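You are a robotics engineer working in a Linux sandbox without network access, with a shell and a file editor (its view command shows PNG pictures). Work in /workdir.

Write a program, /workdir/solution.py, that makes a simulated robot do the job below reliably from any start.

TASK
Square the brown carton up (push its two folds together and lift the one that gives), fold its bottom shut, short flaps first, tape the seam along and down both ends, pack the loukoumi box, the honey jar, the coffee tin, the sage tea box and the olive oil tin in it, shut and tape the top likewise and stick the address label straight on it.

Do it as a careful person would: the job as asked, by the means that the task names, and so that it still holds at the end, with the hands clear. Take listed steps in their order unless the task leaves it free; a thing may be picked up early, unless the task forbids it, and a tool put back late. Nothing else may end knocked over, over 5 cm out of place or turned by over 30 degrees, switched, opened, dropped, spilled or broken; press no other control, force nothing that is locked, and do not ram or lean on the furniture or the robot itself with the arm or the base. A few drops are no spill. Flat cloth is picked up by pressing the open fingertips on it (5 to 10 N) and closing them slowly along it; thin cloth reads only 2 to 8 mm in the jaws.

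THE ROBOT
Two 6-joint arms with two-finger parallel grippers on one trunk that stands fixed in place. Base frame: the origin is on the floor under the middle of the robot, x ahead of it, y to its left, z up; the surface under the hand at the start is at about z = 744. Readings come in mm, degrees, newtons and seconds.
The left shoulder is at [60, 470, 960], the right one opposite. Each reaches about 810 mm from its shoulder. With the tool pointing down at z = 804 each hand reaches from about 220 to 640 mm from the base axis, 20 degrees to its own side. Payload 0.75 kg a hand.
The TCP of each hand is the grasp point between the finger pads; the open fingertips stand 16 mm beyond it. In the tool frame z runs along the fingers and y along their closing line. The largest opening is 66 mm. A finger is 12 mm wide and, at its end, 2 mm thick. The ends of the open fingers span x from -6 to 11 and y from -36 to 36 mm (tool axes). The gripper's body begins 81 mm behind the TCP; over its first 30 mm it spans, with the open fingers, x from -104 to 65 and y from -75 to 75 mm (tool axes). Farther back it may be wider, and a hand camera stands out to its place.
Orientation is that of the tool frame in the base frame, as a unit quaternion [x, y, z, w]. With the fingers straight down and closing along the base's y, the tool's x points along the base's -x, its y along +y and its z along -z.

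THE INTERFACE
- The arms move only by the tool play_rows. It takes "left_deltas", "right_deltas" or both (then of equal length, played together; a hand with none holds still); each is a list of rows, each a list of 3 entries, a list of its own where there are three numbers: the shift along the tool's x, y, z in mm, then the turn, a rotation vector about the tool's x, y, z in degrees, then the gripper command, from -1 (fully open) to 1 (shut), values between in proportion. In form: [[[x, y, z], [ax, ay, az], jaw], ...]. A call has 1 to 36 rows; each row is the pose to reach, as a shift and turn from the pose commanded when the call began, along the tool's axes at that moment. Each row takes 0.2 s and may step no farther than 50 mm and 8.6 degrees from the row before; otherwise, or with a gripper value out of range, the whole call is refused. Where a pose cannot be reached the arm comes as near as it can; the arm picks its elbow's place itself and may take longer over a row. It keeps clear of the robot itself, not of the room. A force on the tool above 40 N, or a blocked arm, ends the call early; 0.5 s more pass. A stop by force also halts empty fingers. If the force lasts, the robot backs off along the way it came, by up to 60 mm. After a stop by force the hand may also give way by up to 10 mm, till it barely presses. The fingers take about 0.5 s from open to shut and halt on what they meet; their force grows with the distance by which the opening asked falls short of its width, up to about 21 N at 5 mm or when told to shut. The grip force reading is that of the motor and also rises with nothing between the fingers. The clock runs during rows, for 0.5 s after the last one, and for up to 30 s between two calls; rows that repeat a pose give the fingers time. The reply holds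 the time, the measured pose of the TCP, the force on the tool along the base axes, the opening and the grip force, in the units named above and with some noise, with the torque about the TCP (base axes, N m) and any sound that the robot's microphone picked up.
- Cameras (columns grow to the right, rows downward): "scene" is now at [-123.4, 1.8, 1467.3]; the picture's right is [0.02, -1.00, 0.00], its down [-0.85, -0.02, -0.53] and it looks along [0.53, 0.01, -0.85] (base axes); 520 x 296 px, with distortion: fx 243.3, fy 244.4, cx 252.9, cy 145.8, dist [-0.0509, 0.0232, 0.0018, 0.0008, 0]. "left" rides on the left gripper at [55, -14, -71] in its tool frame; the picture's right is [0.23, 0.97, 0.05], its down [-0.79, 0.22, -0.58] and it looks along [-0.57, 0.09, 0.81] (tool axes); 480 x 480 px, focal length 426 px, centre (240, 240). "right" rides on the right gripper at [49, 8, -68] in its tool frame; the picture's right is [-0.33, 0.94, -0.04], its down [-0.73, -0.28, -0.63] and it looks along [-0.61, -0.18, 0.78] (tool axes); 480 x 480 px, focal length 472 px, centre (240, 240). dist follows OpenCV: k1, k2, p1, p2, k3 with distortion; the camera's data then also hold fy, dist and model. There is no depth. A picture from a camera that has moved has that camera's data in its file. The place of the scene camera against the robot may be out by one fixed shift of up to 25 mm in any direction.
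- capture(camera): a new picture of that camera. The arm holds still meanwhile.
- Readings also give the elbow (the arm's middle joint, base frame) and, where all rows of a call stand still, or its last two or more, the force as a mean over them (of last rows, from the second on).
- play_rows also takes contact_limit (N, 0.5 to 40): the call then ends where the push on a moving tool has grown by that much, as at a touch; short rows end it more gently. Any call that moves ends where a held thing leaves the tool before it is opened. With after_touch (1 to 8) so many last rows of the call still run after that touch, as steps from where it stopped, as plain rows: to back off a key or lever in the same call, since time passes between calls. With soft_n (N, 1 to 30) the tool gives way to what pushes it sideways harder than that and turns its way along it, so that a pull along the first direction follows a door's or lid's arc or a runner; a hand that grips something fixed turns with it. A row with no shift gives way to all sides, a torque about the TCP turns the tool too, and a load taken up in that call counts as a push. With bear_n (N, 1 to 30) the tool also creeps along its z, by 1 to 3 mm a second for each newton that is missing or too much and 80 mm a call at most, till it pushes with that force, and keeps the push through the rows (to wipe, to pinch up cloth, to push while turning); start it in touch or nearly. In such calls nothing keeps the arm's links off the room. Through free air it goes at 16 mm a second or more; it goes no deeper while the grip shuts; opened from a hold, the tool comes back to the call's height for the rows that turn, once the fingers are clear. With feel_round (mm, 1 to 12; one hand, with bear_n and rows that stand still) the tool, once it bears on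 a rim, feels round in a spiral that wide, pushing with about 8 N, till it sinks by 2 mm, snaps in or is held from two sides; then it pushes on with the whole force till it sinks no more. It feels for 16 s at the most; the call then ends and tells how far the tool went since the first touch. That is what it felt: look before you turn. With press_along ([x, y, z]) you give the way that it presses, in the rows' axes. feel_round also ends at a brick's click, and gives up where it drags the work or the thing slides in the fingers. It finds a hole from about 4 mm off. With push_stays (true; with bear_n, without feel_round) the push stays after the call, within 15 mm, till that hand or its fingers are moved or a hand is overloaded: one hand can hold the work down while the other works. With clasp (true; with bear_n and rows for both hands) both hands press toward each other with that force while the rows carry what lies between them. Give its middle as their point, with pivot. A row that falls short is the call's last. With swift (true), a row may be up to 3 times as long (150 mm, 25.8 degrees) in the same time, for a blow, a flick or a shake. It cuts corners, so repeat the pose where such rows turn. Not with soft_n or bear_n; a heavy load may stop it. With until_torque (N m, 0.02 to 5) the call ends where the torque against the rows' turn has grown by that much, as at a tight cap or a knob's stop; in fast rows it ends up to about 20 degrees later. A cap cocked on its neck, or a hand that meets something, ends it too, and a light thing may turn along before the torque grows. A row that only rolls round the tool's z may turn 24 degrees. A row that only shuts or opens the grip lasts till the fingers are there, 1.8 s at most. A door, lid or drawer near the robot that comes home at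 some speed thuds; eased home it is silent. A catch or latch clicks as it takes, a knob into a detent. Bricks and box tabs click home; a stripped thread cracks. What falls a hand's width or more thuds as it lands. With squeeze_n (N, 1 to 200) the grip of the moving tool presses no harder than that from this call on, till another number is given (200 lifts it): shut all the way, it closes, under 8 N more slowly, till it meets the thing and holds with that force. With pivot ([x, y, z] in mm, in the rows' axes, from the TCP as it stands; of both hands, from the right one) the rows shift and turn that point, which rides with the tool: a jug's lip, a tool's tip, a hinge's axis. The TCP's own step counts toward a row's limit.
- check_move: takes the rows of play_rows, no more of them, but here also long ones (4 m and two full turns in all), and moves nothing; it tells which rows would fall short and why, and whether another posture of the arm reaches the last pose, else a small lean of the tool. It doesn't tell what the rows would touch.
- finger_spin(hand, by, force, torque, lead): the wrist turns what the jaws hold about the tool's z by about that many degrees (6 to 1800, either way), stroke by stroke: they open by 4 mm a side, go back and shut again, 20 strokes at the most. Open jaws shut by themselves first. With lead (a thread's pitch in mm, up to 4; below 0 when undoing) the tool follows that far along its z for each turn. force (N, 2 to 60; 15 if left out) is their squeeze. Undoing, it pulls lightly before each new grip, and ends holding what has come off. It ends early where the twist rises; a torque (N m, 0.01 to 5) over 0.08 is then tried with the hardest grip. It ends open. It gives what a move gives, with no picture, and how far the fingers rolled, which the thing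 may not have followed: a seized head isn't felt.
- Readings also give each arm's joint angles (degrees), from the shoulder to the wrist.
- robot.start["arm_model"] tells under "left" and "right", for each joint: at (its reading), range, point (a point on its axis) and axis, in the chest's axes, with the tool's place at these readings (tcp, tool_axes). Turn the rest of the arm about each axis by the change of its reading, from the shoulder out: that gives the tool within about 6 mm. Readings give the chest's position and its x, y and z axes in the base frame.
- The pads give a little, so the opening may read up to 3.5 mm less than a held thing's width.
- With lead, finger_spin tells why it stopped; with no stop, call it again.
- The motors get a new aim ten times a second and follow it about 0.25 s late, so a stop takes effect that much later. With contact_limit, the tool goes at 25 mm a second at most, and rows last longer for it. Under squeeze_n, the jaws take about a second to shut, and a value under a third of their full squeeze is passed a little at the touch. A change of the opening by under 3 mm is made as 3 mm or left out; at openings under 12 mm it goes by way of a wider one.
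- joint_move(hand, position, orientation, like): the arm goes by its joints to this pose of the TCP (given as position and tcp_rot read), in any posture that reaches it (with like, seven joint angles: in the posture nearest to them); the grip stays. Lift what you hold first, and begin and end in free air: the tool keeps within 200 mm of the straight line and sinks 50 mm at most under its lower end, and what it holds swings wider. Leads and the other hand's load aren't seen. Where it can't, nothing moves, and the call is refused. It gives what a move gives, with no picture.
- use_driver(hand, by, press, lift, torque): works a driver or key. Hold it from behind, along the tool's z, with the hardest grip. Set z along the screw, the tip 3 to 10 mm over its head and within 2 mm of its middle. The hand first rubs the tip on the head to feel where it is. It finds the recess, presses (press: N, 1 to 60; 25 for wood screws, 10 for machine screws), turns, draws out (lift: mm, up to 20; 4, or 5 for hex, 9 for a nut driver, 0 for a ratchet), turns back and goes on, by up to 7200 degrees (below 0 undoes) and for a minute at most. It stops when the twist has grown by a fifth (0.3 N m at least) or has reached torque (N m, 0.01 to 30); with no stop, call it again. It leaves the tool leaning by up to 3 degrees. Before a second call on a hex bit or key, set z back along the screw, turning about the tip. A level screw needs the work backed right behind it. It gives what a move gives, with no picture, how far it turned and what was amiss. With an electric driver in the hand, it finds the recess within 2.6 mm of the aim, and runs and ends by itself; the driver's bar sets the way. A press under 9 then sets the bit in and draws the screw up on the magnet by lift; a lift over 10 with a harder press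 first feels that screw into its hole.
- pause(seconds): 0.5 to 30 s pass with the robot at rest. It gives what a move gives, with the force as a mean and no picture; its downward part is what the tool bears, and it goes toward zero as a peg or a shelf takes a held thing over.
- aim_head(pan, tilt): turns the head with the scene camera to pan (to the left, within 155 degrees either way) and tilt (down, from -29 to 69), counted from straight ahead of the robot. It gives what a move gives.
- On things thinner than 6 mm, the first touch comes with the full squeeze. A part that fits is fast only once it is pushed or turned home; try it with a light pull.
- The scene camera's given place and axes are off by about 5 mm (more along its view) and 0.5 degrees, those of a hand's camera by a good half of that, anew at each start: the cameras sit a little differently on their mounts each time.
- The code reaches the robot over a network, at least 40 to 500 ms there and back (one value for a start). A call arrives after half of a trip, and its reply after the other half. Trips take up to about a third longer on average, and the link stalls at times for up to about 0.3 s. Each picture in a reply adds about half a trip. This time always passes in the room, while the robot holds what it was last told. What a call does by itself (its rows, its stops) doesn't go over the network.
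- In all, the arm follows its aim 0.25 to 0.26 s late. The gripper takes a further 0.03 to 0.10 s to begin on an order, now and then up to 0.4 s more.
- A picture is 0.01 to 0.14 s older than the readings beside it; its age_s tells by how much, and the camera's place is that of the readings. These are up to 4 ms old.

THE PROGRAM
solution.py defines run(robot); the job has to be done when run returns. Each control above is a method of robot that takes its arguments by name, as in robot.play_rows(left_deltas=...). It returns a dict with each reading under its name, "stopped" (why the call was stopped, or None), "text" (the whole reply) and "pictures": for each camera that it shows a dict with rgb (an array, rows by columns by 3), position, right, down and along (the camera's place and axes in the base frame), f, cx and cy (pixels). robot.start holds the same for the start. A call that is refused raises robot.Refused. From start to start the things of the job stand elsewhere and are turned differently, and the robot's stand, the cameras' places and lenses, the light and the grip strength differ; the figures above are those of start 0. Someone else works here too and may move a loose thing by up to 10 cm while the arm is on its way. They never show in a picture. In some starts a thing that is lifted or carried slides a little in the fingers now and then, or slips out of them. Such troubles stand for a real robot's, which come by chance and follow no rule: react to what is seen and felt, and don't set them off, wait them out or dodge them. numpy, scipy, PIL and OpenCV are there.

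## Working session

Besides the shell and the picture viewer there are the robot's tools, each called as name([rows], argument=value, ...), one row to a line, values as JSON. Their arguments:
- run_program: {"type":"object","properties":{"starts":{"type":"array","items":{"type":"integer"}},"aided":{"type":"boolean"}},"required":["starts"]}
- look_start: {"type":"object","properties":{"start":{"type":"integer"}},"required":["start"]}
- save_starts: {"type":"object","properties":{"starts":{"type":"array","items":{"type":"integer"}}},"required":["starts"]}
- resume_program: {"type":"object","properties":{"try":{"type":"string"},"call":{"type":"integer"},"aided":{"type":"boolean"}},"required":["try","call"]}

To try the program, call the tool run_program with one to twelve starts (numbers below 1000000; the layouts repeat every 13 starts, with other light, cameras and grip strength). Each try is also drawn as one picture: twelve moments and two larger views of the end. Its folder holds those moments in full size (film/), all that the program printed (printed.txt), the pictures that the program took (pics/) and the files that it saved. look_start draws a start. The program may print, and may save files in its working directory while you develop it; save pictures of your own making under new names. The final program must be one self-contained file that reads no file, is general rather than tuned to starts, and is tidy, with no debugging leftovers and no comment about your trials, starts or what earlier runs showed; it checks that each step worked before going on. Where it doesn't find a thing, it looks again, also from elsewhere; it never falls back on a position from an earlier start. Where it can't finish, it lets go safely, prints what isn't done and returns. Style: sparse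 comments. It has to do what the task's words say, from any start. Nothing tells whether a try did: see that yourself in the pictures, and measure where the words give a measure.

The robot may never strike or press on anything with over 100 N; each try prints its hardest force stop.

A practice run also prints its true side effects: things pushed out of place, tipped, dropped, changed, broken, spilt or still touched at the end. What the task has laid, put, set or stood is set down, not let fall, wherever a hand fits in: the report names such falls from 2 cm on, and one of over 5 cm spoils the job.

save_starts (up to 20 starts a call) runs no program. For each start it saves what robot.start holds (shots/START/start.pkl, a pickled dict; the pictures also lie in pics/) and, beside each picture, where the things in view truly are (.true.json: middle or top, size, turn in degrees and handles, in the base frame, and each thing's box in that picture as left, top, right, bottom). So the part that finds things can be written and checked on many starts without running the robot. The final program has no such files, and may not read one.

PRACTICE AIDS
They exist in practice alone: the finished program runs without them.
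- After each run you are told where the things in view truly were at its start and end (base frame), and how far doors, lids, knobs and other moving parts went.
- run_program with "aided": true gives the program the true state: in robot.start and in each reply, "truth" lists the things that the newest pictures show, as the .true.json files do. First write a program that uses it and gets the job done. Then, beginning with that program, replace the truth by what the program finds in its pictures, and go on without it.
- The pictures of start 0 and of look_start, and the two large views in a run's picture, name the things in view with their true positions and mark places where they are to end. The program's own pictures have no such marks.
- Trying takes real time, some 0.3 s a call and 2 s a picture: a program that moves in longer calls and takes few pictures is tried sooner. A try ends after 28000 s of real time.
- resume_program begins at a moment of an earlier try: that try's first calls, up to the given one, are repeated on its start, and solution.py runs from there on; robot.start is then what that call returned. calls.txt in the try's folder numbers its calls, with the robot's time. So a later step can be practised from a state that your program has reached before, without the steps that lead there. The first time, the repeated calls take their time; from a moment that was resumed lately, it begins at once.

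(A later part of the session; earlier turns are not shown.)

run_program(starts=[165,169,197,166,66,68,71,72], aided=true)

```text
start 165: the program ran to its end; ended at 1437 s after 659 calls; force stops 0; side effects: none; picture: runs/124_start165/film.png
truly, at the start (base frame, mm): brown carton middle [413.0, -163.0, 732.0], turned -124.0 degrees; loukoumi box middle [318.0, 124.0, 748.0], turned -92.0 degrees; brown carton inside top [375.0, -139.0, 814.0], turned -124.0 degrees; honey jar middle [311.0, 305.0, 764.0], turned -83.0 degrees; coffee tin middle [536.0, 244.0, 764.0], turned 155.0 degrees; sage tea box middle [414.0, 277.0, 767.0], turned 136.0 degrees; olive oil tin middle [404.0, 88.0, 764.0], turned -55.0 degrees; address label middle [573.0, 97.0, 805.0], turned -100.0 degrees; brown carton left bottom flap middle [362.0, -81.0, 739.0], turned to 0.0 degrees (shut 90.0, open 0.0); brown carton front bottom flap middle [336.0, -113.0, 732.0], turned to 0.0 degrees (shut 90.0, open 0.0); brown carton left wall middle [435.0, -130.0, 739.0], turned to 2.0 degrees (shut 90.0, open 0.0); brown carton back bottom flap middle [248.0, -246.0, 742.0], turned to 0.0 degrees (shut 90.0, open 0.0); brown carton left top flap middle [508.0, -178.0, 739.0], turned to 0.0 degrees (shut 90.0, open 0.0); brown carton front top flap middle [489.0, -214.0, 732.0], turned to 0.0 degrees (shut 90.0, open 0.0); brown carton back wall middle [324.0, -296.0, 742.0], turned to 178.0 degrees (shut 90.0, open 0.0); label feeder middle [599.0, 92.0, 768.0], turned -100.0 degrees
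truly, at the end (base frame, mm): address label middle [396.0, -148.0, 835.0], turned 177.0 degrees; red tape gun middle [438.0, -570.0, 759.0], turned 54.0 degrees; brown carton right top flap middle [355.0, -225.0, 829.0], turned to 89.9 degrees (shut 90.0, open 0.0); brown carton right wall middle [353.0, -266.0, 783.0], turned to 89.4 degrees (shut 90.0, open 0.0); brown carton back top flap middle [320.0, -142.0, 833.0], turned to 90.2 degrees (shut 90.0, open 0.0); brown carton front top flap middle [403.0, -146.0, 833.0], turned to 90.2 degrees (shut 90.0, open 0.0); notched rail middle [487.0, 734.0, 762.0], turned -6.0 degrees; brown carton back wall middle [280.0, -139.0, 783.0], turned to 90.6 degrees (shut 90.0, open 0.0); notched rail middle [491.0, 769.0, 762.0], turned -6.0 degrees
truly, parts that move: brown carton left bottom flap turns from 90 (shut) to 0 (open) degrees: 0 at the start, 0 to 110.8 on the way, 89.8 at the end; brown carton front bottom flap turns from 90 (shut) to 0 (open) degrees: 0 at the start, -4.7 to 90.3 on the way, 90 at the end; brown carton left wall turns from 90 (shut) to 0 (open) degrees: 2 at the start, 2 to 99.8 on the way, 89.4 at the end; brown carton back bottom flap turns from 90 (shut) to 0 (open) degrees: 0 at the start, -11.1 to 90.3 on the way, 90 at the end; brown carton left top flap turns from 90 (shut) to 0 (open) degrees: 0 at the start, 0 to 105.6 on the way, 89.9 at the end; brown carton front top flap turns from 90 (shut) to 0 (open) degrees: 0 at the start, -2.3 to 90.3 on the way, 90.2 at the end; brown carton back wall turns from 90 (shut) to 0 (open) degrees: 178 at the start, 80.2 to 178 on the way, 90.6 at the end; brown carton back top flap turns from 90 (shut) to 0 (open) degrees: 0 at the start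, -5.1 to 90.3 on the way, 90.2 at the end

start 169: the program ran to its end; ended at 1635 s after 695 calls; force stops 0; side effects: none; picture: runs/124_start169/film.png
truly, at the start (base frame, mm): brown carton middle [462.0, -140.0, 746.0], turned -81.0 degrees; loukoumi box middle [358.0, 102.0, 761.0], turned 27.0 degrees; brown carton inside top [418.0, -147.0, 828.0], turned -81.0 degrees; honey jar middle [561.0, 271.0, 775.0], turned -93.0 degrees; coffee tin middle [426.0, 236.0, 782.0], turned 5.0 degrees; sage tea box middle [335.0, 230.0, 779.0], turned -167.0 degrees; olive oil tin middle [671.0, 144.0, 782.0], turned -80.0 degrees; address label middle [486.0, 102.0, 819.0], turned -76.0 degrees; brown carton left bottom flap middle [370.0, -115.0, 753.0], turned to 0.0 degrees (shut 90.0, open 0.0); brown carton front bottom flap middle [372.0, -155.0, 746.0], turned to 0.0 degrees (shut 90.0, open 0.0); brown carton left wall middle [456.0, -101.0, 753.0], turned to 2.0 degrees (shut 90.0, open 0.0); brown carton back bottom flap middle [398.0, -313.0, 756.0], turned to 0.0 degrees (shut 90.0, open 0.0); label feeder middle [511.0, 108.0, 782.0], turned -76.0 degrees; brown carton left top flap middle [542.0, -87.0, 753.0], turned to 0.0 degrees (shut 90.0, open 0.0); brown carton front top flap middle [552.0, -126.0, 746.0], turned to 0.0 degrees (shut 90.0, open 0.0); brown carton back wall middle [488.0, -298.0, 756.0], turned to 178.0 degrees (shut 90.0, open 0.0)
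truly, at the end (base frame, mm): address label middle [404.0, -192.0, 849.0], turned 175.0 degrees; brown carton right wall middle [430.0, -316.0, 797.0], turned to 89.5 degrees (shut 90.0, open 0.0); brown carton back top flap middle [401.0, -191.0, 847.0], turned to 90.2 degrees (shut 90.0, open 0.0); notched rail middle [434.0, 683.0, 746.0], turned 3.0 degrees; brown carton front top flap middle [483.0, -198.0, 847.0], turned to 90.2 degrees (shut 90.0, open 0.0); brown carton back wall middle [360.0, -187.0, 797.0], turned to 90.5 degrees (shut 90.0, open 0.0); notched rail middle [431.0, 742.0, 776.0], turned 3.0 degrees; slotted rack middle [387.0, 761.0, 754.0], turned 2.0 degrees; wind shield middle [386.0, 796.0, 790.0], turned 2.0 degrees; red tape gun middle [621.0, -588.0, 773.0], turned 40.0 degrees; brown carton left top flap middle [449.0, -113.0, 844.0], turned to 89.9 degrees (shut 90.0, open 0.0)
truly, parts that move: brown carton left bottom flap turns from 90 (shut) to 0 (open) degrees: 0 at the start, 0 to 114.9 on the way, 89.7 at the end; brown carton front bottom flap turns from 90 (shut) to 0 (open) degrees: 0 at the start, -2.5 to 90.3 on the way, 90 at the end; brown carton left wall turns from 90 (shut) to 0 (open) degrees: 2 at the start, 2 to 106.7 on the way, 89.5 at the end; brown carton back bottom flap turns from 90 (shut) to 0 (open) degrees: 0 at the start, -2.7 to 90.3 on the way, 90 at the end; brown carton left top flap turns from 90 (shut) to 0 (open) degrees: 0 at the start, 0 to 99.3 on the way, 89.9 at the end; brown carton front top flap turns from 90 (shut) to 0 (open) degrees: 0 at the start, -0.5 to 90.3 on the way, 90.2 at the end; brown carton back wall turns from 90 (shut) to 0 (open) degrees: 178 at the start, 73.3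 to 178 on the way, 90.5 at the end; brown carton back top flap turns from 90 (shut) to 0 (open) degrees: 0 at the start, -3.6 to 90.3 on the way, 90.2 at the end

start 197: the program ran to its end; ended at 1806 s after 734 calls; force stops 0; side effects: none; picture: runs/124_start197/film.png
truly, at the start (base frame, mm): brown carton middle [428.0, -194.0, 745.0], turned -77.0 degrees; loukoumi box middle [449.0, 97.0, 759.0], turned 67.0 degrees; brown carton inside top [385.0, -204.0, 827.0], turned -77.0 degrees; honey jar middle [397.0, 288.0, 777.0], turned 61.0 degrees; coffee tin middle [449.0, 226.0, 778.0], turned 116.0 degrees; sage tea box middle [521.0, 30.0, 776.0], turned -22.0 degrees; olive oil tin middle [603.0, 247.0, 778.0], turned -44.0 degrees; address label middle [540.0, 130.0, 819.0], turned -85.0 degrees; brown carton left bottom flap middle [334.0, -175.0, 752.0], turned to 0.0 degrees (shut 90.0, open 0.0); brown carton left wall middle [419.0, -155.0, 752.0], turned to 2.0 degrees (shut 90.0, open 0.0); brown carton front bottom flap middle [339.0, -215.0, 745.0], turned to 0.0 degrees (shut 90.0, open 0.0); brown carton left top flap middle [504.0, -134.0, 752.0], turned to 0.0 degrees (shut 90.0, open 0.0); label feeder middle [566.0, 132.0, 781.0], turned -85.0 degrees; brown carton front top flap middle [517.0, -172.0, 745.0], turned to 0.0 degrees (shut 90.0, open 0.0); brown carton back bottom flap middle [377.0, -370.0, 755.0], turned to 0.0 degrees (shut 90.0, open 0.0); brown carton back wall middle [465.0, -349.0, 755.0], turned to 178.0 degrees (shut 90.0, open 0.0)
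truly, at the end (base frame, mm): address label middle [426.0, -122.0, 849.0], turned 177.0 degrees; notched rail middle [437.0, 700.0, 775.0], turned 4.0 degrees; notched rail middle [435.0, 735.0, 775.0], turned 4.0 degrees; wind shield middle [426.0, 755.0, 789.0], turned 6.0 degrees; slotted rack middle [430.0, 721.0, 753.0], turned 6.0 degrees; brown carton back top flap middle [421.0, -126.0, 846.0], turned to 90.2 degrees (shut 90.0, open 0.0); red tape gun middle [637.0, -551.0, 773.0], turned 16.0 degrees; brown carton back wall middle [380.0, -124.0, 796.0], turned to 92.4 degrees (shut 90.0, open 0.0); brown carton front top flap middle [503.0, -123.0, 846.0], turned to 90.2 degrees (shut 90.0, open 0.0)
truly, parts that move: brown carton left bottom flap turns from 90 (shut) to 0 (open) degrees: 0 at the start, 0 to 118.5 on the way, 89.9 at the end; brown carton left wall turns from 90 (shut) to 0 (open) degrees: 2 at the start, 2 to 99.6 on the way, 87.6 at the end; brown carton front bottom flap turns from 90 (shut) to 0 (open) degrees: 0 at the start, -4.2 to 90.3 on the way, 90 at the end; brown carton left top flap turns from 90 (shut) to 0 (open) degrees: 0 at the start, 0 to 99.2 on the way, 89.9 at the end; brown carton front top flap turns from 90 (shut) to 0 (open) degrees: 0 at the start, -0.6 to 90.3 on the way, 90.2 at the end; brown carton back bottom flap turns from 90 (shut) to 0 (open) degrees: 0 at the start, -6.3 to 90.3 on the way, 90 at the end; brown carton back wall turns from 90 (shut) to 0 (open) degrees: 178 at the start, 80.4 to 178 on the way, 92.4 at the end; brown carton back top flap turns from 90 (shut) to 0 (open) degrees: 0 at the start, -4.7 to 90.3 on the way, 90.2 at the end

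start 166: the program ran to its end; ended at 1695 s after 752 calls; force stops 0; side effects: none; picture: runs/124_start166/film.png
truly, at the start (base frame, mm): brown carton middle [498.0, -147.0, 745.0], turned -95.0 degrees; loukoumi box middle [347.0, 160.0, 761.0], turned 122.0 degrees; brown carton inside top [454.0, -144.0, 827.0], turned -95.0 degrees; honey jar middle [489.0, 50.0, 773.0], turned -56.0 degrees; coffee tin middle [473.0, 127.0, 780.0], turned 110.0 degrees; sage tea box middle [418.0, 274.0, 780.0], turned 180.0 degrees; olive oil tin middle [611.0, 225.0, 780.0], turned -10.0 degrees; address label middle [663.0, 129.0, 818.0], turned -106.0 degrees; brown carton left bottom flap middle [415.0, -100.0, 752.0], turned to 0.0 degrees (shut 90.0, open 0.0); brown carton front bottom flap middle [407.0, -139.0, 745.0], turned to 0.0 degrees (shut 90.0, open 0.0); brown carton left wall middle [502.0, -107.0, 752.0], turned to 2.0 degrees (shut 90.0, open 0.0); brown carton back bottom flap middle [393.0, -299.0, 754.0], turned to 0.0 degrees (shut 90.0, open 0.0); brown carton left top flap middle [589.0, -115.0, 752.0], turned to 0.0 degrees (shut 90.0, open 0.0); brown carton back wall middle [484.0, -307.0, 754.0], turned to 178.0 degrees (shut 90.0, open 0.0); brown carton front top flap middle [589.0, -155.0, 745.0], turned to 0.0 degrees (shut 90.0, open 0.0); brown carton back top flap middle [575.0, -315.0, 754.0], turned to 0.0 degrees (shut 90.0, open 0.0)
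truly, at the end (base frame, mm): address label middle [429.0, -171.0, 848.0], turned 177.0 degrees; brown carton right wall middle [461.0, -295.0, 795.0], turned to 87.6 degrees (shut 90.0, open 0.0); notched rail middle [383.0, 711.0, 777.0], turned -26.0 degrees; brown carton back top flap middle [426.0, -175.0, 846.0], turned to 90.2 degrees (shut 90.0, open 0.0); notched rail middle [400.0, 744.0, 777.0], turned -26.0 degrees; red tape gun middle [577.0, -519.0, 772.0], turned -10.0 degrees; brown carton back wall middle [386.0, -172.0, 795.0], turned to 92.4 degrees (shut 90.0, open 0.0); slotted rack middle [400.0, 744.0, 753.0], turned -26.0 degrees; wind shield middle [416.0, 777.0, 791.0], turned -26.0 degrees; brown carton front top flap middle [509.0, -172.0, 846.0], turned to 90.2 degrees (shut 90.0, open 0.0)
truly, parts that move: brown carton left bottom flap turns from 90 (shut) to 0 (open) degrees: 0 at the start, 0 to 117.6 on the way, 89.7 at the end; brown carton front bottom flap turns from 90 (shut) to 0 (open) degrees: 0 at the start, -3.6 to 90.3 on the way, 90 at the end; brown carton left wall turns from 90 (shut) to 0 (open) degrees: 2 at the start, 2 to 99.3 on the way, 87.6 at the end; brown carton back bottom flap turns from 90 (shut) to 0 (open) degrees: 0 at the start, -5.1 to 90.3 on the way, 90 at the end; brown carton left top flap turns from 90 (shut) to 0 (open) degrees: 0 at the start, -1.3 to 99.3 on the way, 89.9 at the end; brown carton back wall turns from 90 (shut) to 0 (open) degrees: 178 at the start, 80.7 to 178 on the way, 92.4 at the end; brown carton front top flap turns from 90 (shut) to 0 (open) degrees: 0 at the start, -2.4 to 90.3 on the way, 90.2 at the end; brown carton back top flap turns from 90 (shut) to 0 (open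) degrees: 0 at the start, -9.2 to 90.3 on the way, 90.2 at the end

start 66: the program ran to its end; ended at 1744 s after 748 calls; force stops 0; side effects: none; picture: runs/124_start66/film.png
truly, at the start (base frame, mm): brown carton middle [457.0, -129.0, 734.0], turned -91.0 degrees; loukoumi box middle [330.0, 147.0, 750.0], turned -108.0 degrees; brown carton inside top [412.0, -129.0, 816.0], turned -91.0 degrees; honey jar middle [419.0, 130.0, 764.0], turned -179.0 degrees; coffee tin middle [550.0, 115.0, 766.0], turned -69.0 degrees; sage tea box middle [400.0, 317.0, 768.0], turned -157.0 degrees; olive oil tin middle [270.0, 275.0, 766.0], turned 2.0 degrees; address label middle [519.0, 220.0, 808.0], turned -86.0 degrees; label feeder middle [545.0, 222.0, 770.0], turned -86.0 degrees; brown carton left bottom flap middle [370.0, -88.0, 741.0], turned to 0.0 degrees (shut 90.0, open 0.0); brown carton front bottom flap middle [365.0, -128.0, 734.0], turned to 0.0 degrees (shut 90.0, open 0.0); brown carton left wall middle [458.0, -89.0, 741.0], turned to 2.0 degrees (shut 90.0, open 0.0); brown carton back bottom flap middle [363.0, -288.0, 744.0], turned to 0.0 degrees (shut 90.0, open 0.0); brown carton left top flap middle [545.0, -91.0, 741.0], turned to 0.0 degrees (shut 90.0, open 0.0); brown carton back wall middle [454.0, -289.0, 744.0], turned to 178.0 degrees (shut 90.0, open 0.0); brown carton front top flap middle [548.0, -131.0, 734.0], turned to 0.0 degrees (shut 90.0, open 0.0)
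truly, at the end (base frame, mm): address label middle [382.0, -146.0, 837.0], turned 176.0 degrees; red tape gun middle [486.0, -533.0, 761.0], turned -32.0 degrees; brown carton right top flap middle [412.0, -228.0, 832.0], turned to 90.0 degrees (shut 90.0, open 0.0); notched rail middle [350.0, 729.0, 767.0], turned -42.0 degrees; notched rail middle [375.0, 757.0, 767.0], turned -42.0 degrees; brown carton back top flap middle [378.0, -144.0, 835.0], turned to 90.2 degrees (shut 90.0, open 0.0); wind shield middle [401.0, 785.0, 782.0], turned -42.0 degrees; brown carton front top flap middle [460.0, -149.0, 835.0], turned to 90.2 degrees (shut 90.0, open 0.0); slotted rack middle [375.0, 757.0, 743.0], turned -42.0 degrees; brown carton back wall middle [337.0, -141.0, 785.0], turned to 90.5 degrees (shut 90.0, open 0.0); label feeder middle [545.0, 222.0, 770.0], turned -86.0 degrees
truly, parts that move: brown carton left bottom flap turns from 90 (shut) to 0 (open) degrees: 0 at the start, 0 to 117.7 on the way, 89.9 at the end; brown carton front bottom flap turns from 90 (shut) to 0 (open) degrees: 0 at the start, -3.5 to 90.3 on the way, 90 at the end; brown carton left wall turns from 90 (shut) to 0 (open) degrees: 2 at the start, 2 to 99 on the way, 89.5 at the end; brown carton back bottom flap turns from 90 (shut) to 0 (open) degrees: 0 at the start, -4.7 to 90.3 on the way, 90 at the end; brown carton left top flap turns from 90 (shut) to 0 (open) degrees: 0 at the start, 0 to 98.9 on the way, 90 at the end; brown carton back wall turns from 90 (shut) to 0 (open) degrees: 178 at the start, 81 to 178 on the way, 90.5 at the end; brown carton front top flap turns from 90 (shut) to 0 (open) degrees: 0 at the start, -3.2 to 90.3 on the way, 90.2 at the end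; brown carton back top flap turns from 90 (shut) to 0 (open) degrees: 0 at the start, -4.2 to 90.3 on the way, 90.2 at the end

start 68: the program ran to its end; ended at 1561 s after 667 calls; force stops 0; side effects: none; picture: runs/124_start68/film.png
truly, at the start (base frame, mm): brown carton middle [436.0, -185.0, 744.0], turned -73.0 degrees; loukoumi box middle [358.0, 63.0, 760.0], turned 173.0 degrees; brown carton inside top [393.0, -199.0, 826.0], turned -73.0 degrees; honey jar middle [461.0, 13.0, 772.0], turned -168.0 degrees; coffee tin middle [420.0, 298.0, 779.0], turned -4.0 degrees; sage tea box middle [583.0, 60.0, 778.0], turned 40.0 degrees; olive oil tin middle [387.0, 153.0, 779.0], turned -159.0 degrees; address label middle [595.0, 176.0, 817.0], turned -103.0 degrees; brown carton left bottom flap middle [340.0, -173.0, 751.0], turned to 0.0 degrees (shut 90.0, open 0.0); brown carton front bottom flap middle [348.0, -213.0, 744.0], turned to 0.0 degrees (shut 90.0, open 0.0); brown carton left wall middle [424.0, -147.0, 751.0], turned to 2.0 degrees (shut 90.0, open 0.0); notched rail middle [548.0, 676.0, 777.0], turned -29.0 degrees; notched rail middle [566.0, 710.0, 777.0], turned -29.0 degrees; wind shield middle [585.0, 743.0, 792.0], turned -29.0 degrees; brown carton left top flap middle [507.0, -121.0, 751.0], turned to 0.0 degrees (shut 90.0, open 0.0); slotted rack middle [566.0, 710.0, 753.0], turned -29.0 degrees
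truly, at the end (base frame, mm): address label middle [355.0, -166.0, 847.0], turned 178.0 degrees; red tape gun middle [426.0, -562.0, 771.0], turned 40.0 degrees; brown carton right top flap middle [389.0, -250.0, 841.0], turned to 89.9 degrees (shut 90.0, open 0.0); brown carton right wall middle [387.0, -291.0, 794.0], turned to 89.4 degrees (shut 90.0, open 0.0); brown carton back top flap middle [352.0, -168.0, 845.0], turned to 90.2 degrees (shut 90.0, open 0.0); brown carton front top flap middle [435.0, -171.0, 845.0], turned to 90.2 degrees (shut 90.0, open 0.0); notched rail middle [548.0, 676.0, 777.0], turned -29.0 degrees; brown carton back wall middle [312.0, -166.0, 794.0], turned to 90.6 degrees (shut 90.0, open 0.0); notched rail middle [566.0, 710.0, 777.0], turned -29.0 degrees; slotted rack middle [566.0, 710.0, 753.0], turned -29.0 degrees; brown carton left top flap middle [398.0, -88.0, 841.0], turned to 89.9 degrees (shut 90.0, open 0.0); wind shield middle [585.0, 743.0, 792.0], turned -29.0 degrees
truly, parts that move: brown carton left bottom flap turns from 90 (shut) to 0 (open) degrees: 0 at the start, 0 to 120.2 on the way, 89.7 at the end; brown carton front bottom flap turns from 90 (shut) to 0 (open) degrees: 0 at the start, -5.4 to 90.3 on the way, 90 at the end; brown carton left wall turns from 90 (shut) to 0 (open) degrees: 2 at the start, 2 to 99.4 on the way, 89.4 at the end; brown carton left top flap turns from 90 (shut) to 0 (open) degrees: 0 at the start, 0 to 99.8 on the way, 89.9 at the end; brown carton front top flap turns from 90 (shut) to 0 (open) degrees: 0 at the start, -0.6 to 90.3 on the way, 90.2 at the end; brown carton back bottom flap turns from 90 (shut) to 0 (open) degrees: 0 at the start, -11.7 to 90.3 on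 the way, 90 at the end; brown carton back wall turns from 90 (shut) to 0 (open) degrees: 178 at the start, 80.6 to 178 on the way, 90.6 at the end; brown carton back top flap turns from 90 (shut) to 0 (open) degrees: 0 at the start, -8.9 to 90.3 on the way, 90.2 at the end

start 71: the program ran to its end; ended at 1501 s after 658 calls; force stops 0; side effects: none; picture: runs/124_start71/film.png
truly, at the start (base frame, mm): loukoumi box middle [293.0, 139.0, 747.0], turned 126.0 degrees; brown carton inside top [270.0, -165.0, 815.0], turned -110.0 degrees; honey jar middle [382.0, 77.0, 762.0], turned 154.0 degrees; coffee tin middle [436.0, 216.0, 765.0], turned 58.0 degrees; sage tea box middle [415.0, 337.0, 764.0], turned 27.0 degrees; olive oil tin middle [314.0, 350.0, 765.0], turned -105.0 degrees; address label middle [579.0, 48.0, 806.0], turned -64.0 degrees; brown carton left bottom flap middle [244.0, -113.0, 740.0], turned to 0.0 degrees (shut 90.0, open 0.0); brown carton left wall middle [326.0, -142.0, 740.0], turned to 2.0 degrees (shut 90.0, open 0.0); brown carton front bottom flap middle [226.0, -149.0, 733.0], turned to 0.0 degrees (shut 90.0, open 0.0); brown carton left top flap middle [408.0, -172.0, 740.0], turned to 0.0 degrees (shut 90.0, open 0.0); brown carton front top flap middle [398.0, -211.0, 733.0], turned to 0.0 degrees (shut 90.0, open 0.0); label feeder middle [602.0, 59.0, 769.0], turned -64.0 degrees; brown carton back bottom flap middle [172.0, -300.0, 742.0], turned to 0.0 degrees (shut 90.0, open 0.0); brown carton back wall middle [258.0, -330.0, 742.0], turned to 178.0 degrees (shut 90.0, open 0.0); brown carton back top flap middle [344.0, -361.0, 742.0], turned to 0.0 degrees (shut 90.0, open 0.0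)
truly, at the end (base frame, mm): address label middle [322.0, -177.0, 836.0], turned 176.0 degrees; brown carton right top flap middle [355.0, -255.0, 830.0], turned to 90.0 degrees (shut 90.0, open 0.0); red tape gun middle [403.0, -588.0, 760.0], turned 5.0 degrees; brown carton right wall middle [353.0, -296.0, 784.0], turned to 89.7 degrees (shut 90.0, open 0.0); brown carton back top flap middle [319.0, -172.0, 834.0], turned to 90.3 degrees (shut 90.0, open 0.0); brown carton front top flap middle [401.0, -177.0, 834.0], turned to 90.2 degrees (shut 90.0, open 0.0); notched rail middle [497.0, 717.0, 764.0], turned -10.0 degrees; brown carton back wall middle [278.0, -170.0, 784.0], turned to 90.3 degrees (shut 90.0, open 0.0); notched rail middle [519.0, 748.0, 764.0], turned -10.0 degrees; brown carton left top flap middle [365.0, -93.0, 830.0], turned to 90.0 degrees (shut 90.0, open 0.0); slotted rack middle [519.0, 748.0, 741.0], turned -10.0 degrees; wind shield middle [525.0, 783.0, 777.0], turned -10.0 degrees
truly, parts that move: brown carton left bottom flap turns from 90 (shut) to 0 (open) degrees: 0 at the start, 0 to 113.8 on the way, 89.7 at the end; brown carton left wall turns from 90 (shut) to 0 (open) degrees: 2 at the start, 2 to 100 on the way, 89.7 at the end; brown carton front bottom flap turns from 90 (shut) to 0 (open) degrees: 0 at the start, -4.5 to 90.3 on the way, 90 at the end; brown carton left top flap turns from 90 (shut) to 0 (open) degrees: 0 at the start, 0 to 99.1 on the way, 90 at the end; brown carton front top flap turns from 90 (shut) to 0 (open) degrees: 0 at the start, -1.6 to 90.3 on the way, 90.2 at the end; brown carton back bottom flap turns from 90 (shut) to 0 (open) degrees: 0 at the start, -12.4 to 90.3 on the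 way, 90 at the end; brown carton back wall turns from 90 (shut) to 0 (open) degrees: 178 at the start, 80 to 178 on the way, 90.3 at the end; brown carton back top flap turns from 90 (shut) to 0 (open) degrees: 0 at the start, -6.1 to 90.3 on the way, 90.3 at the end

start 72: the program ran to its end; ended at 1578 s after 670 calls; force stops 0; side effects: none; picture: runs/124_start72/film.png
truly, at the start (base frame, mm): loukoumi box middle [457.0, -18.0, 758.0], turned -104.0 degrees; brown carton inside top [324.0, -199.0, 824.0], turned -94.0 degrees; honey jar middle [342.0, 134.0, 773.0], turned -47.0 degrees; coffee tin middle [450.0, 245.0, 779.0], turned -13.0 degrees; sage tea box middle [356.0, 223.0, 776.0], turned 66.0 degrees; olive oil tin middle [518.0, 182.0, 779.0], turned -124.0 degrees; address label middle [563.0, 23.0, 816.0], turned -103.0 degrees; brown carton left wall middle [371.0, -162.0, 749.0], turned to 2.0 degrees (shut 90.0, open 0.0); brown carton left top flap middle [459.0, -169.0, 749.0], turned to 0.0 degrees (shut 90.0, open 0.0); brown carton left bottom flap middle [284.0, -156.0, 749.0], turned to 0.0 degrees (shut 90.0, open 0.0); brown carton front top flap middle [459.0, -209.0, 742.0], turned to 0.0 degrees (shut 90.0, open 0.0); brown carton front bottom flap middle [277.0, -196.0, 742.0], turned to 0.0 degrees (shut 90.0, open 0.0); brown carton back wall middle [356.0, -362.0, 752.0], turned to 178.0 degrees (shut 90.0, open 0.0); brown carton back top flap middle [447.0, -369.0, 752.0], turned to 0.0 degrees (shut 90.0, open 0.0); brown carton back bottom flap middle [265.0, -355.0, 752.0], turned to 0.0 degrees (shut 90.0, open 0.0); label feeder middle [588.0, 18.0, 778.0], turned -103.0 degrees
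truly, at the end (base frame, mm): address label middle [349.0, -175.0, 845.0], turned 176.0 degrees; red tape gun middle [347.0, -621.0, 769.0], turned 28.0 degrees; brown carton right top flap middle [380.0, -257.0, 840.0], turned to 89.9 degrees (shut 90.0, open 0.0); brown carton back top flap middle [346.0, -173.0, 843.0], turned to 90.2 degrees (shut 90.0, open 0.0); brown carton front top flap middle [428.0, -179.0, 843.0], turned to 90.2 degrees (shut 90.0, open 0.0); notched rail middle [585.0, 620.0, 771.0], turned -13.0 degrees; brown carton back wall middle [305.0, -170.0, 793.0], turned to 90.3 degrees (shut 90.0, open 0.0); notched rail middle [592.0, 652.0, 771.0], turned -13.0 degrees; wind shield middle [599.0, 685.0, 784.0], turned -13.0 degrees; slotted rack middle [592.0, 652.0, 750.0], turned -13.0 degrees; brown carton left top flap middle [394.0, -95.0, 840.0], turned to 89.9 degrees (shut 90.0, open 0.0)
truly, parts that move: brown carton left wall turns from 90 (shut) to 0 (open) degrees: 2 at the start, 2 to 99.8 on the way, 89.7 at the end; brown carton left top flap turns from 90 (shut) to 0 (open) degrees: 0 at the start, 0 to 99.3 on the way, 89.9 at the end; brown carton left bottom flap turns from 90 (shut) to 0 (open) degrees: 0 at the start, 0 to 118 on the way, 89.8 at the end; brown carton front top flap turns from 90 (shut) to 0 (open) degrees: 0 at the start, -0.6 to 90.3 on the way, 90.2 at the end; brown carton front bottom flap turns from 90 (shut) to 0 (open) degrees: 0 at the start, -4.3 to 90.3 on the way, 90 at the end; brown carton back wall turns from 90 (shut) to 0 (open) degrees: 178 at the start, 80.2 to 178 on the way, 90.3 at the end; brown carton back top flap turns from 90 (shut) to 0 (open) degrees: 0 at the start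, -9.9 to 90.3 on the way, 90.2 at the end; brown carton back bottom flap turns from 90 (shut) to 0 (open) degrees: 0 at the start, -13 to 90.3 on the way, 90 at the end
```

```bash
cd /workdir && ./after 124 | cut -c1-170 | grep -v -e "dbg label" -e "  in lou"
```

```text
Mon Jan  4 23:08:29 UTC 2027
124
--- 165 (layout 9)
== 659 end 1636s
--- 166 (layout 10)
358 TROUBLE confirm the honey jar has moved
== 373 seek honey jar 1022s
414 TROUBLE pack a move ended early (stopped in row 7 (right hand): the held thing left the tool)
== 430 seek coffee tin 1112s
== 447 seek coffee tin 1142s
== 752 end 1953s
--- 169 (layout 0)
349 TROUBLE pack a move ended early (stopped in row 5 (right hand): the held thing left the tool)
== 363 seek honey jar 948s
== 695 end 1796s
--- 197 (layout 2)
325 TROUBLE pack a move ended early (stopped in row 9 (right hand): the held thing left the tool)
== 339 seek loukoumi box 1010s
349 TROUBLE confirm the loukoumi box has moved
== 362 seek loukoumi box 1048s
== 734 end 2016s
--- 66 (layout 1)
452 TROUBLE pack a move ended early (stopped in row 7 (right hand): the held thing left the tool)
== 466 seek olive oil tin 1148s
479 TROUBLE stand_again a move ended early (stopped in row 23 (left hand): the held thing left the tool)
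== 493 seek olive oil tin 1198s
== 510 seek olive oil tin 1232s
== 748 end 1893s
--- 68 (layout 3)
== 667 end 1788s
--- 71 (layout 6)
== 658 end 1726s
--- 72 (layout 7)
391 TROUBLE confirm the sage tea box has moved
== 406 seek sage tea box 1065s
== 670 end 1781s
```

```bash
cd /workdir && cat mkf && wc -l src/*.py && ./mkf && wc solution.py && awk 'length>120 {print FILENAME": "FNR": "length}' solution.py | head; python3 -m pyflakes solution.py 2>&1 | head
```

```text
#!/bin/bash
cd /workdir; cat src/{kin,calib,motion,plan,carton,fit,sight,square,turn,pack,shut,tape,label,job}.py | grep -v -e '# DEV' -e '^ *self.spy()' -e '^ *self.debug(' > solution.py; python3 -m py_compile solution.py; wc -l solution.py
   148 src/calib.py
   111 src/carton.py
   178 src/dev.py
    96 src/dev0.py
   315 src/fit.py
   238 src/job.py
   149 src/kin.py
   122 src/label.py
   216 src/motion.py
   194 src/pack.py
   243 src/plan.py
   146 src/shut.py
   314 src/sight.py
   140 src/square.py
   140 src/tape.py
   125 src/turn.py
  2875 total
2583 solution.py
  2583  16567 127835 solution.py
python3.13: No module named pyflakes
```

```bash
cd /workdir && cat src/job.py && ls runs | tail -20
```

```text
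class Job(Labelling):
    def attempt(self, step, *args, tries=6):
        """Does the step, anew after a mishap.

        Where it finds no room, the hands may pass closer to things; where a mishap recurs, they take other paths."""
        mishaps = self.mishaps = []
        self.lenience = self.whim = 0
        while True:
            try:
                if mishaps:
                    self.let_go()
                    self.find_carton()
                return step(*args)
            except Trouble as why:
                mishaps.append(re.sub(r"\d", "", str(why)))
                if len(mishaps) == tries:
                    raise
                print(f"Once more, as {why}.")
                self.lenience += 3 * mishaps[-1].startswith("there is no")
                self.whim += 2 * (mishaps[-1] in mishaps[:-1] and "slipped" not in mishaps[-1])

    def let_go(self):
        """Puts back what the hands hold, but for the label, and takes them out of the way."""
        boxes = [box for c in self.carton_states() for box in c.boxes()]
        for arm in self.arms:
            if arm is self.right and self.gun and arm.width > 2:
                self.withdraw(arm, boxes)
                self.put_gun_back()
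            arm.load, arm.push_at, arm.held = 0.0, np.zeros(3), label_balls(self.label if arm is self.left else None)
            if not arm.held:
                self.jaws(arm, jaw_for(arm.width + 12), squeeze_n=200)
            self.withdraw(arm, boxes)
        self.gun = None
        for arm in self.arms:
            self.park(arm, boxes, None if arm.held else OPEN)

    def find_things(self):
        self.survey()
        for name in THINGS:
            if name not in self.things:
                self.attempt(self.seek, name, tries=3)

    def best_place(self, places, steps, fair, patience=40):
        """Of these places, each with a cost, the one at which the steps can be done best."""
        found = []
        for cost, place in sorted(places, key=lambda place: place[0])[:10 * patience]:
            if len(found) >= patience or any(merit > fair - cost for merit, _ in found):
                break
            with suppress(Trouble):
                rehearsal = Rehearsal(self, self.carton)
                steps(rehearsal, place)
                found.append((rehearsal.merit - cost, place))
        expect(found, "there is no room to work on the carton")
        self.rating = max(found, key=lambda f: f[0])
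        return self.rating[1]

    def free_slide(self, goal):
        """Whether the carton can be slid there without meeting anything."""
        c = self.carton
        rim = np.vstack([b.rim() for b in c.boxes()]) - c.middle
        path = np.array([c.middle + t * (goal.middle - c.middle) + rim @ turn_z(t * wrap(goal.yaw - c.yaw)).T
                         for t in np.linspace(0, 1, 5)])
        gaps = np.array([distance(path, [b]).min(1) for b in self.obstacles() if b is not PLATFORM])
        return (gaps >= np.minimum(gaps[:, :1] - 1, 15)).all() and path[-1, :, 0].min() > 165

    def place_for_squaring(self):
        c, places = self.carton, []
        for dx, dy, yaw in product(range(-140, 141, 20), range(-120, 121, 20), (c.yaw, -84, -93, -102)):
            k = c.moved(c.middle + vec(dx, dy, 0), turn_z(yaw - c.yaw))
            stretch = norm(k.p - 120 * k.R[:, 0] - shoulder("left"))
            feet = [k.p + k.R @ vec(s, -55, 0) for s in (-130, 80, 290)]
            if stretch < 740 and all(self.table_at(p) > 8 for p in feet) and self.free_slide(k):
                away = np.hypot(dx, dy) + 3 * abs(yaw - c.yaw)
                places.append((1.5 * (away > 0) + 0.015 * away + 0.05 * max(stretch - 660, 0) + 0.1 * abs(yaw + 92), k))

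        def steps(job, place):
            job.carton = place
            job.unfold()
            job.lock()
            if not np.allclose(place.p, c.p):
                self.plan_drag(place)

        return self.best_place(places, steps, -15.5)

    def at_best_spot(self, steps, near=(390, -160), patience=4):
        """Does the steps at the spot for the standing carton where they go best."""
        spots = []
        for x, y in product(range(340, 541, 25), range(-100, -301, -25)):
            p = vec(x, y, self.table + 30)
            room, edge = distance(p, sum(self.room.values(), [])), self.table_at(p)
            if edge > 95:
                spots.append((0.05 * norm(p[:2] - near) + 0.3 * max(180 - room, 0) + 0.15 * max(145 - edge, 0), p))
        return steps(self, self.attempt(self.best_place, spots, steps, 0, patience))

    def square_up(self):
        for _ in range(5 * (self.carton.opening < 10)):
            goal = self.place_for_squaring()
            if np.allclose(goal.p, self.carton.p):
                break
            self.drag(goal)
        if self.carton.opening < 68:
            self.unfold()
            self.lock()

    def fold(self, spot):
        if self.carton.lying:
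            self.stand_up(spot)
            self.fold_left_flap()
            self.let_go_of_flap()
        else:
            self.place(spot)
        if self.carton.head[FRONT] < 42:
            self.fold_flaps()
        expect(all(self.carton.head > vec(30, 60, 30, 60)), "the flaps are not all folded in")

    def tape(self, spot, slack):
        """The farther to the right the carton stands, the more it is turned to spare the right wrist."""
        spare = max(-175 - spot[1], 0) / 12 + self.lenience
        self.place(spot, max(slack - 3 * spare, 10), FACING - spare)
        self.lay_strip()

    def turn_over(self, spot):
        if self.carton.stand > 100:
            self.place(spot, 35)
            self.lay_over()

    def set_upright(self, spot):
        if self.carton.lying:
            self.stand_up(spot)
            self.let_go_of_flap()
        self.place(spot, 30)

    def pack_at(self, spot, name):
        self.see_carton()
        self.place(spot, 30)
        self.pack(name)

    def shut(self, spot):
        self.attempt(self.fold, spot)
        self.attempt(self.tape, spot, 30)

    def tape_other_end(self, spot):
        self.carton = self.carton.half_turned()
        self.attempt(self.tape, spot, 12)
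        self.attempt(self.turn_over, spot)

    def fill(self, spot):
        self.attempt(self.set_upright, spot)
        for name in GOODS:
            self.attempt(self.pack_at, spot, name)
        self.clasp = max(self.clasp, 11)

    def address(self, spot):
        self.attempt(self.place, spot)
        self.attempt(self.press_label, self.attempt(self.lay_label), tries=3)


class Rehearsal(Job):
    """Plans the steps without moving, to rate a place for the carton."""

    leeway = 0.0

    def __init__(self, job, carton):
        vars(self).update(vars(job), carton=carton, room=dict(job.room), things=dict(job.things), moved=set(),
                          merit=0.0, ratings={})
        self.left, self.right = self.arms = copy(job.left), copy(job.right)
        for arm in self.arms:
            self.travel(arm, arm.solve(vec(330, 480 * arm.side, 1040), DOWN))

    def attempt(self, step, *args, **how):
        return step(*args)

    def choose(self, *args, **how):
        ways, q = super().choose(*args, **how)
        self.ratings[tuple(q[0])] = self.rating[0] - 1.5
        self.merit += how.get("here", False) * self.rating[0]
        return ways, q

    def travel(self, arm, goal, boxes=(), jaw=None, pace=1.0):
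        self.merit += self.ratings.get(tuple(goal), 0)
        _, _, p, R = chain(arm.name, goal)
        way = Way(p + arm.trim[6:9], R, arm.aim.jaw if jaw is None else jaw)
        self.play({arm: [(way, goal, arm.trail, (p, R))]}, {})

    def play(self, rows, options):
        for arm, r in rows.items():
            arm.aim, arm.aim_q, arm.trail, arm.sent = r[-1]
            arm.p, arm.R, arm.width = arm.aim.p, arm.aim.R, 33 * (1 - arm.aim.jaw)

    def grasp(self, arm, name, width, *args):
        self.jaws(arm, jaw_for(width))

    def see_carton(self, *args, **how):
        return self.carton

    def see_thing(self, name):
        return self.note(self.things[name])

    def confirm(self, *args):
        return np.zeros(3)

    def see_gun(self):
        self.hang_gun(*hanging(*USUAL_HANG))

    def see_label(self, *args):
        return np.zeros(3), 0.0

    def check_carton(self, *args):
        pass

    resume = check_thing = check_strip = check_carton
    spy = check_strip  # DEV


STEPS = {"finding the things": Job.find_things,
         "squaring the carton up": lambda job: job.attempt(job.square_up),
         "shutting and taping its bottom": lambda job: job.at_best_spot(Job.shut),
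         "taping the bottom's other end": lambda job: job.at_best_spot(Job.tape_other_end),
         "packing": lambda job: job.at_best_spot(Job.fill, (420, -230), 1),
         "shutting and taping its top": lambda job: job.at_best_spot(Job.shut),
         "taping the top's other end": lambda job: job.at_best_spot(Job.tape_other_end),
         "sticking the label on straight": lambda job: job.at_best_spot(Job.address, job.carton.middle[:2])}


def run(robot):
    job, to_do = Job(robot), list(STEPS)
    try:
        while to_do:
            STEPS[to_do[0]](job)
            del to_do[0]
    except Exception as why:
        print(f"Stopped, as {why}. Not done: {', '.join(to_do)}.")
        job.label = None
    for _ in range(3):
        with suppress(Trouble):
            return job.let_go()
119_start199
120_start197
121_start161
121_start163
121_start164
121_start165
121_start166
121_start167
121_start169
121_start64
122_start169
123_start169
124_start165
124_start166
124_start169
124_start197
124_start66
124_start68
124_start71
124_start72
```

```bash
cd /workdir && cp -r src src_124 && cp solution.py final_124.py && grep -n "truth\|DEV\|spy\|debug\|open(" solution.py | head
```

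```text
(no output)
```

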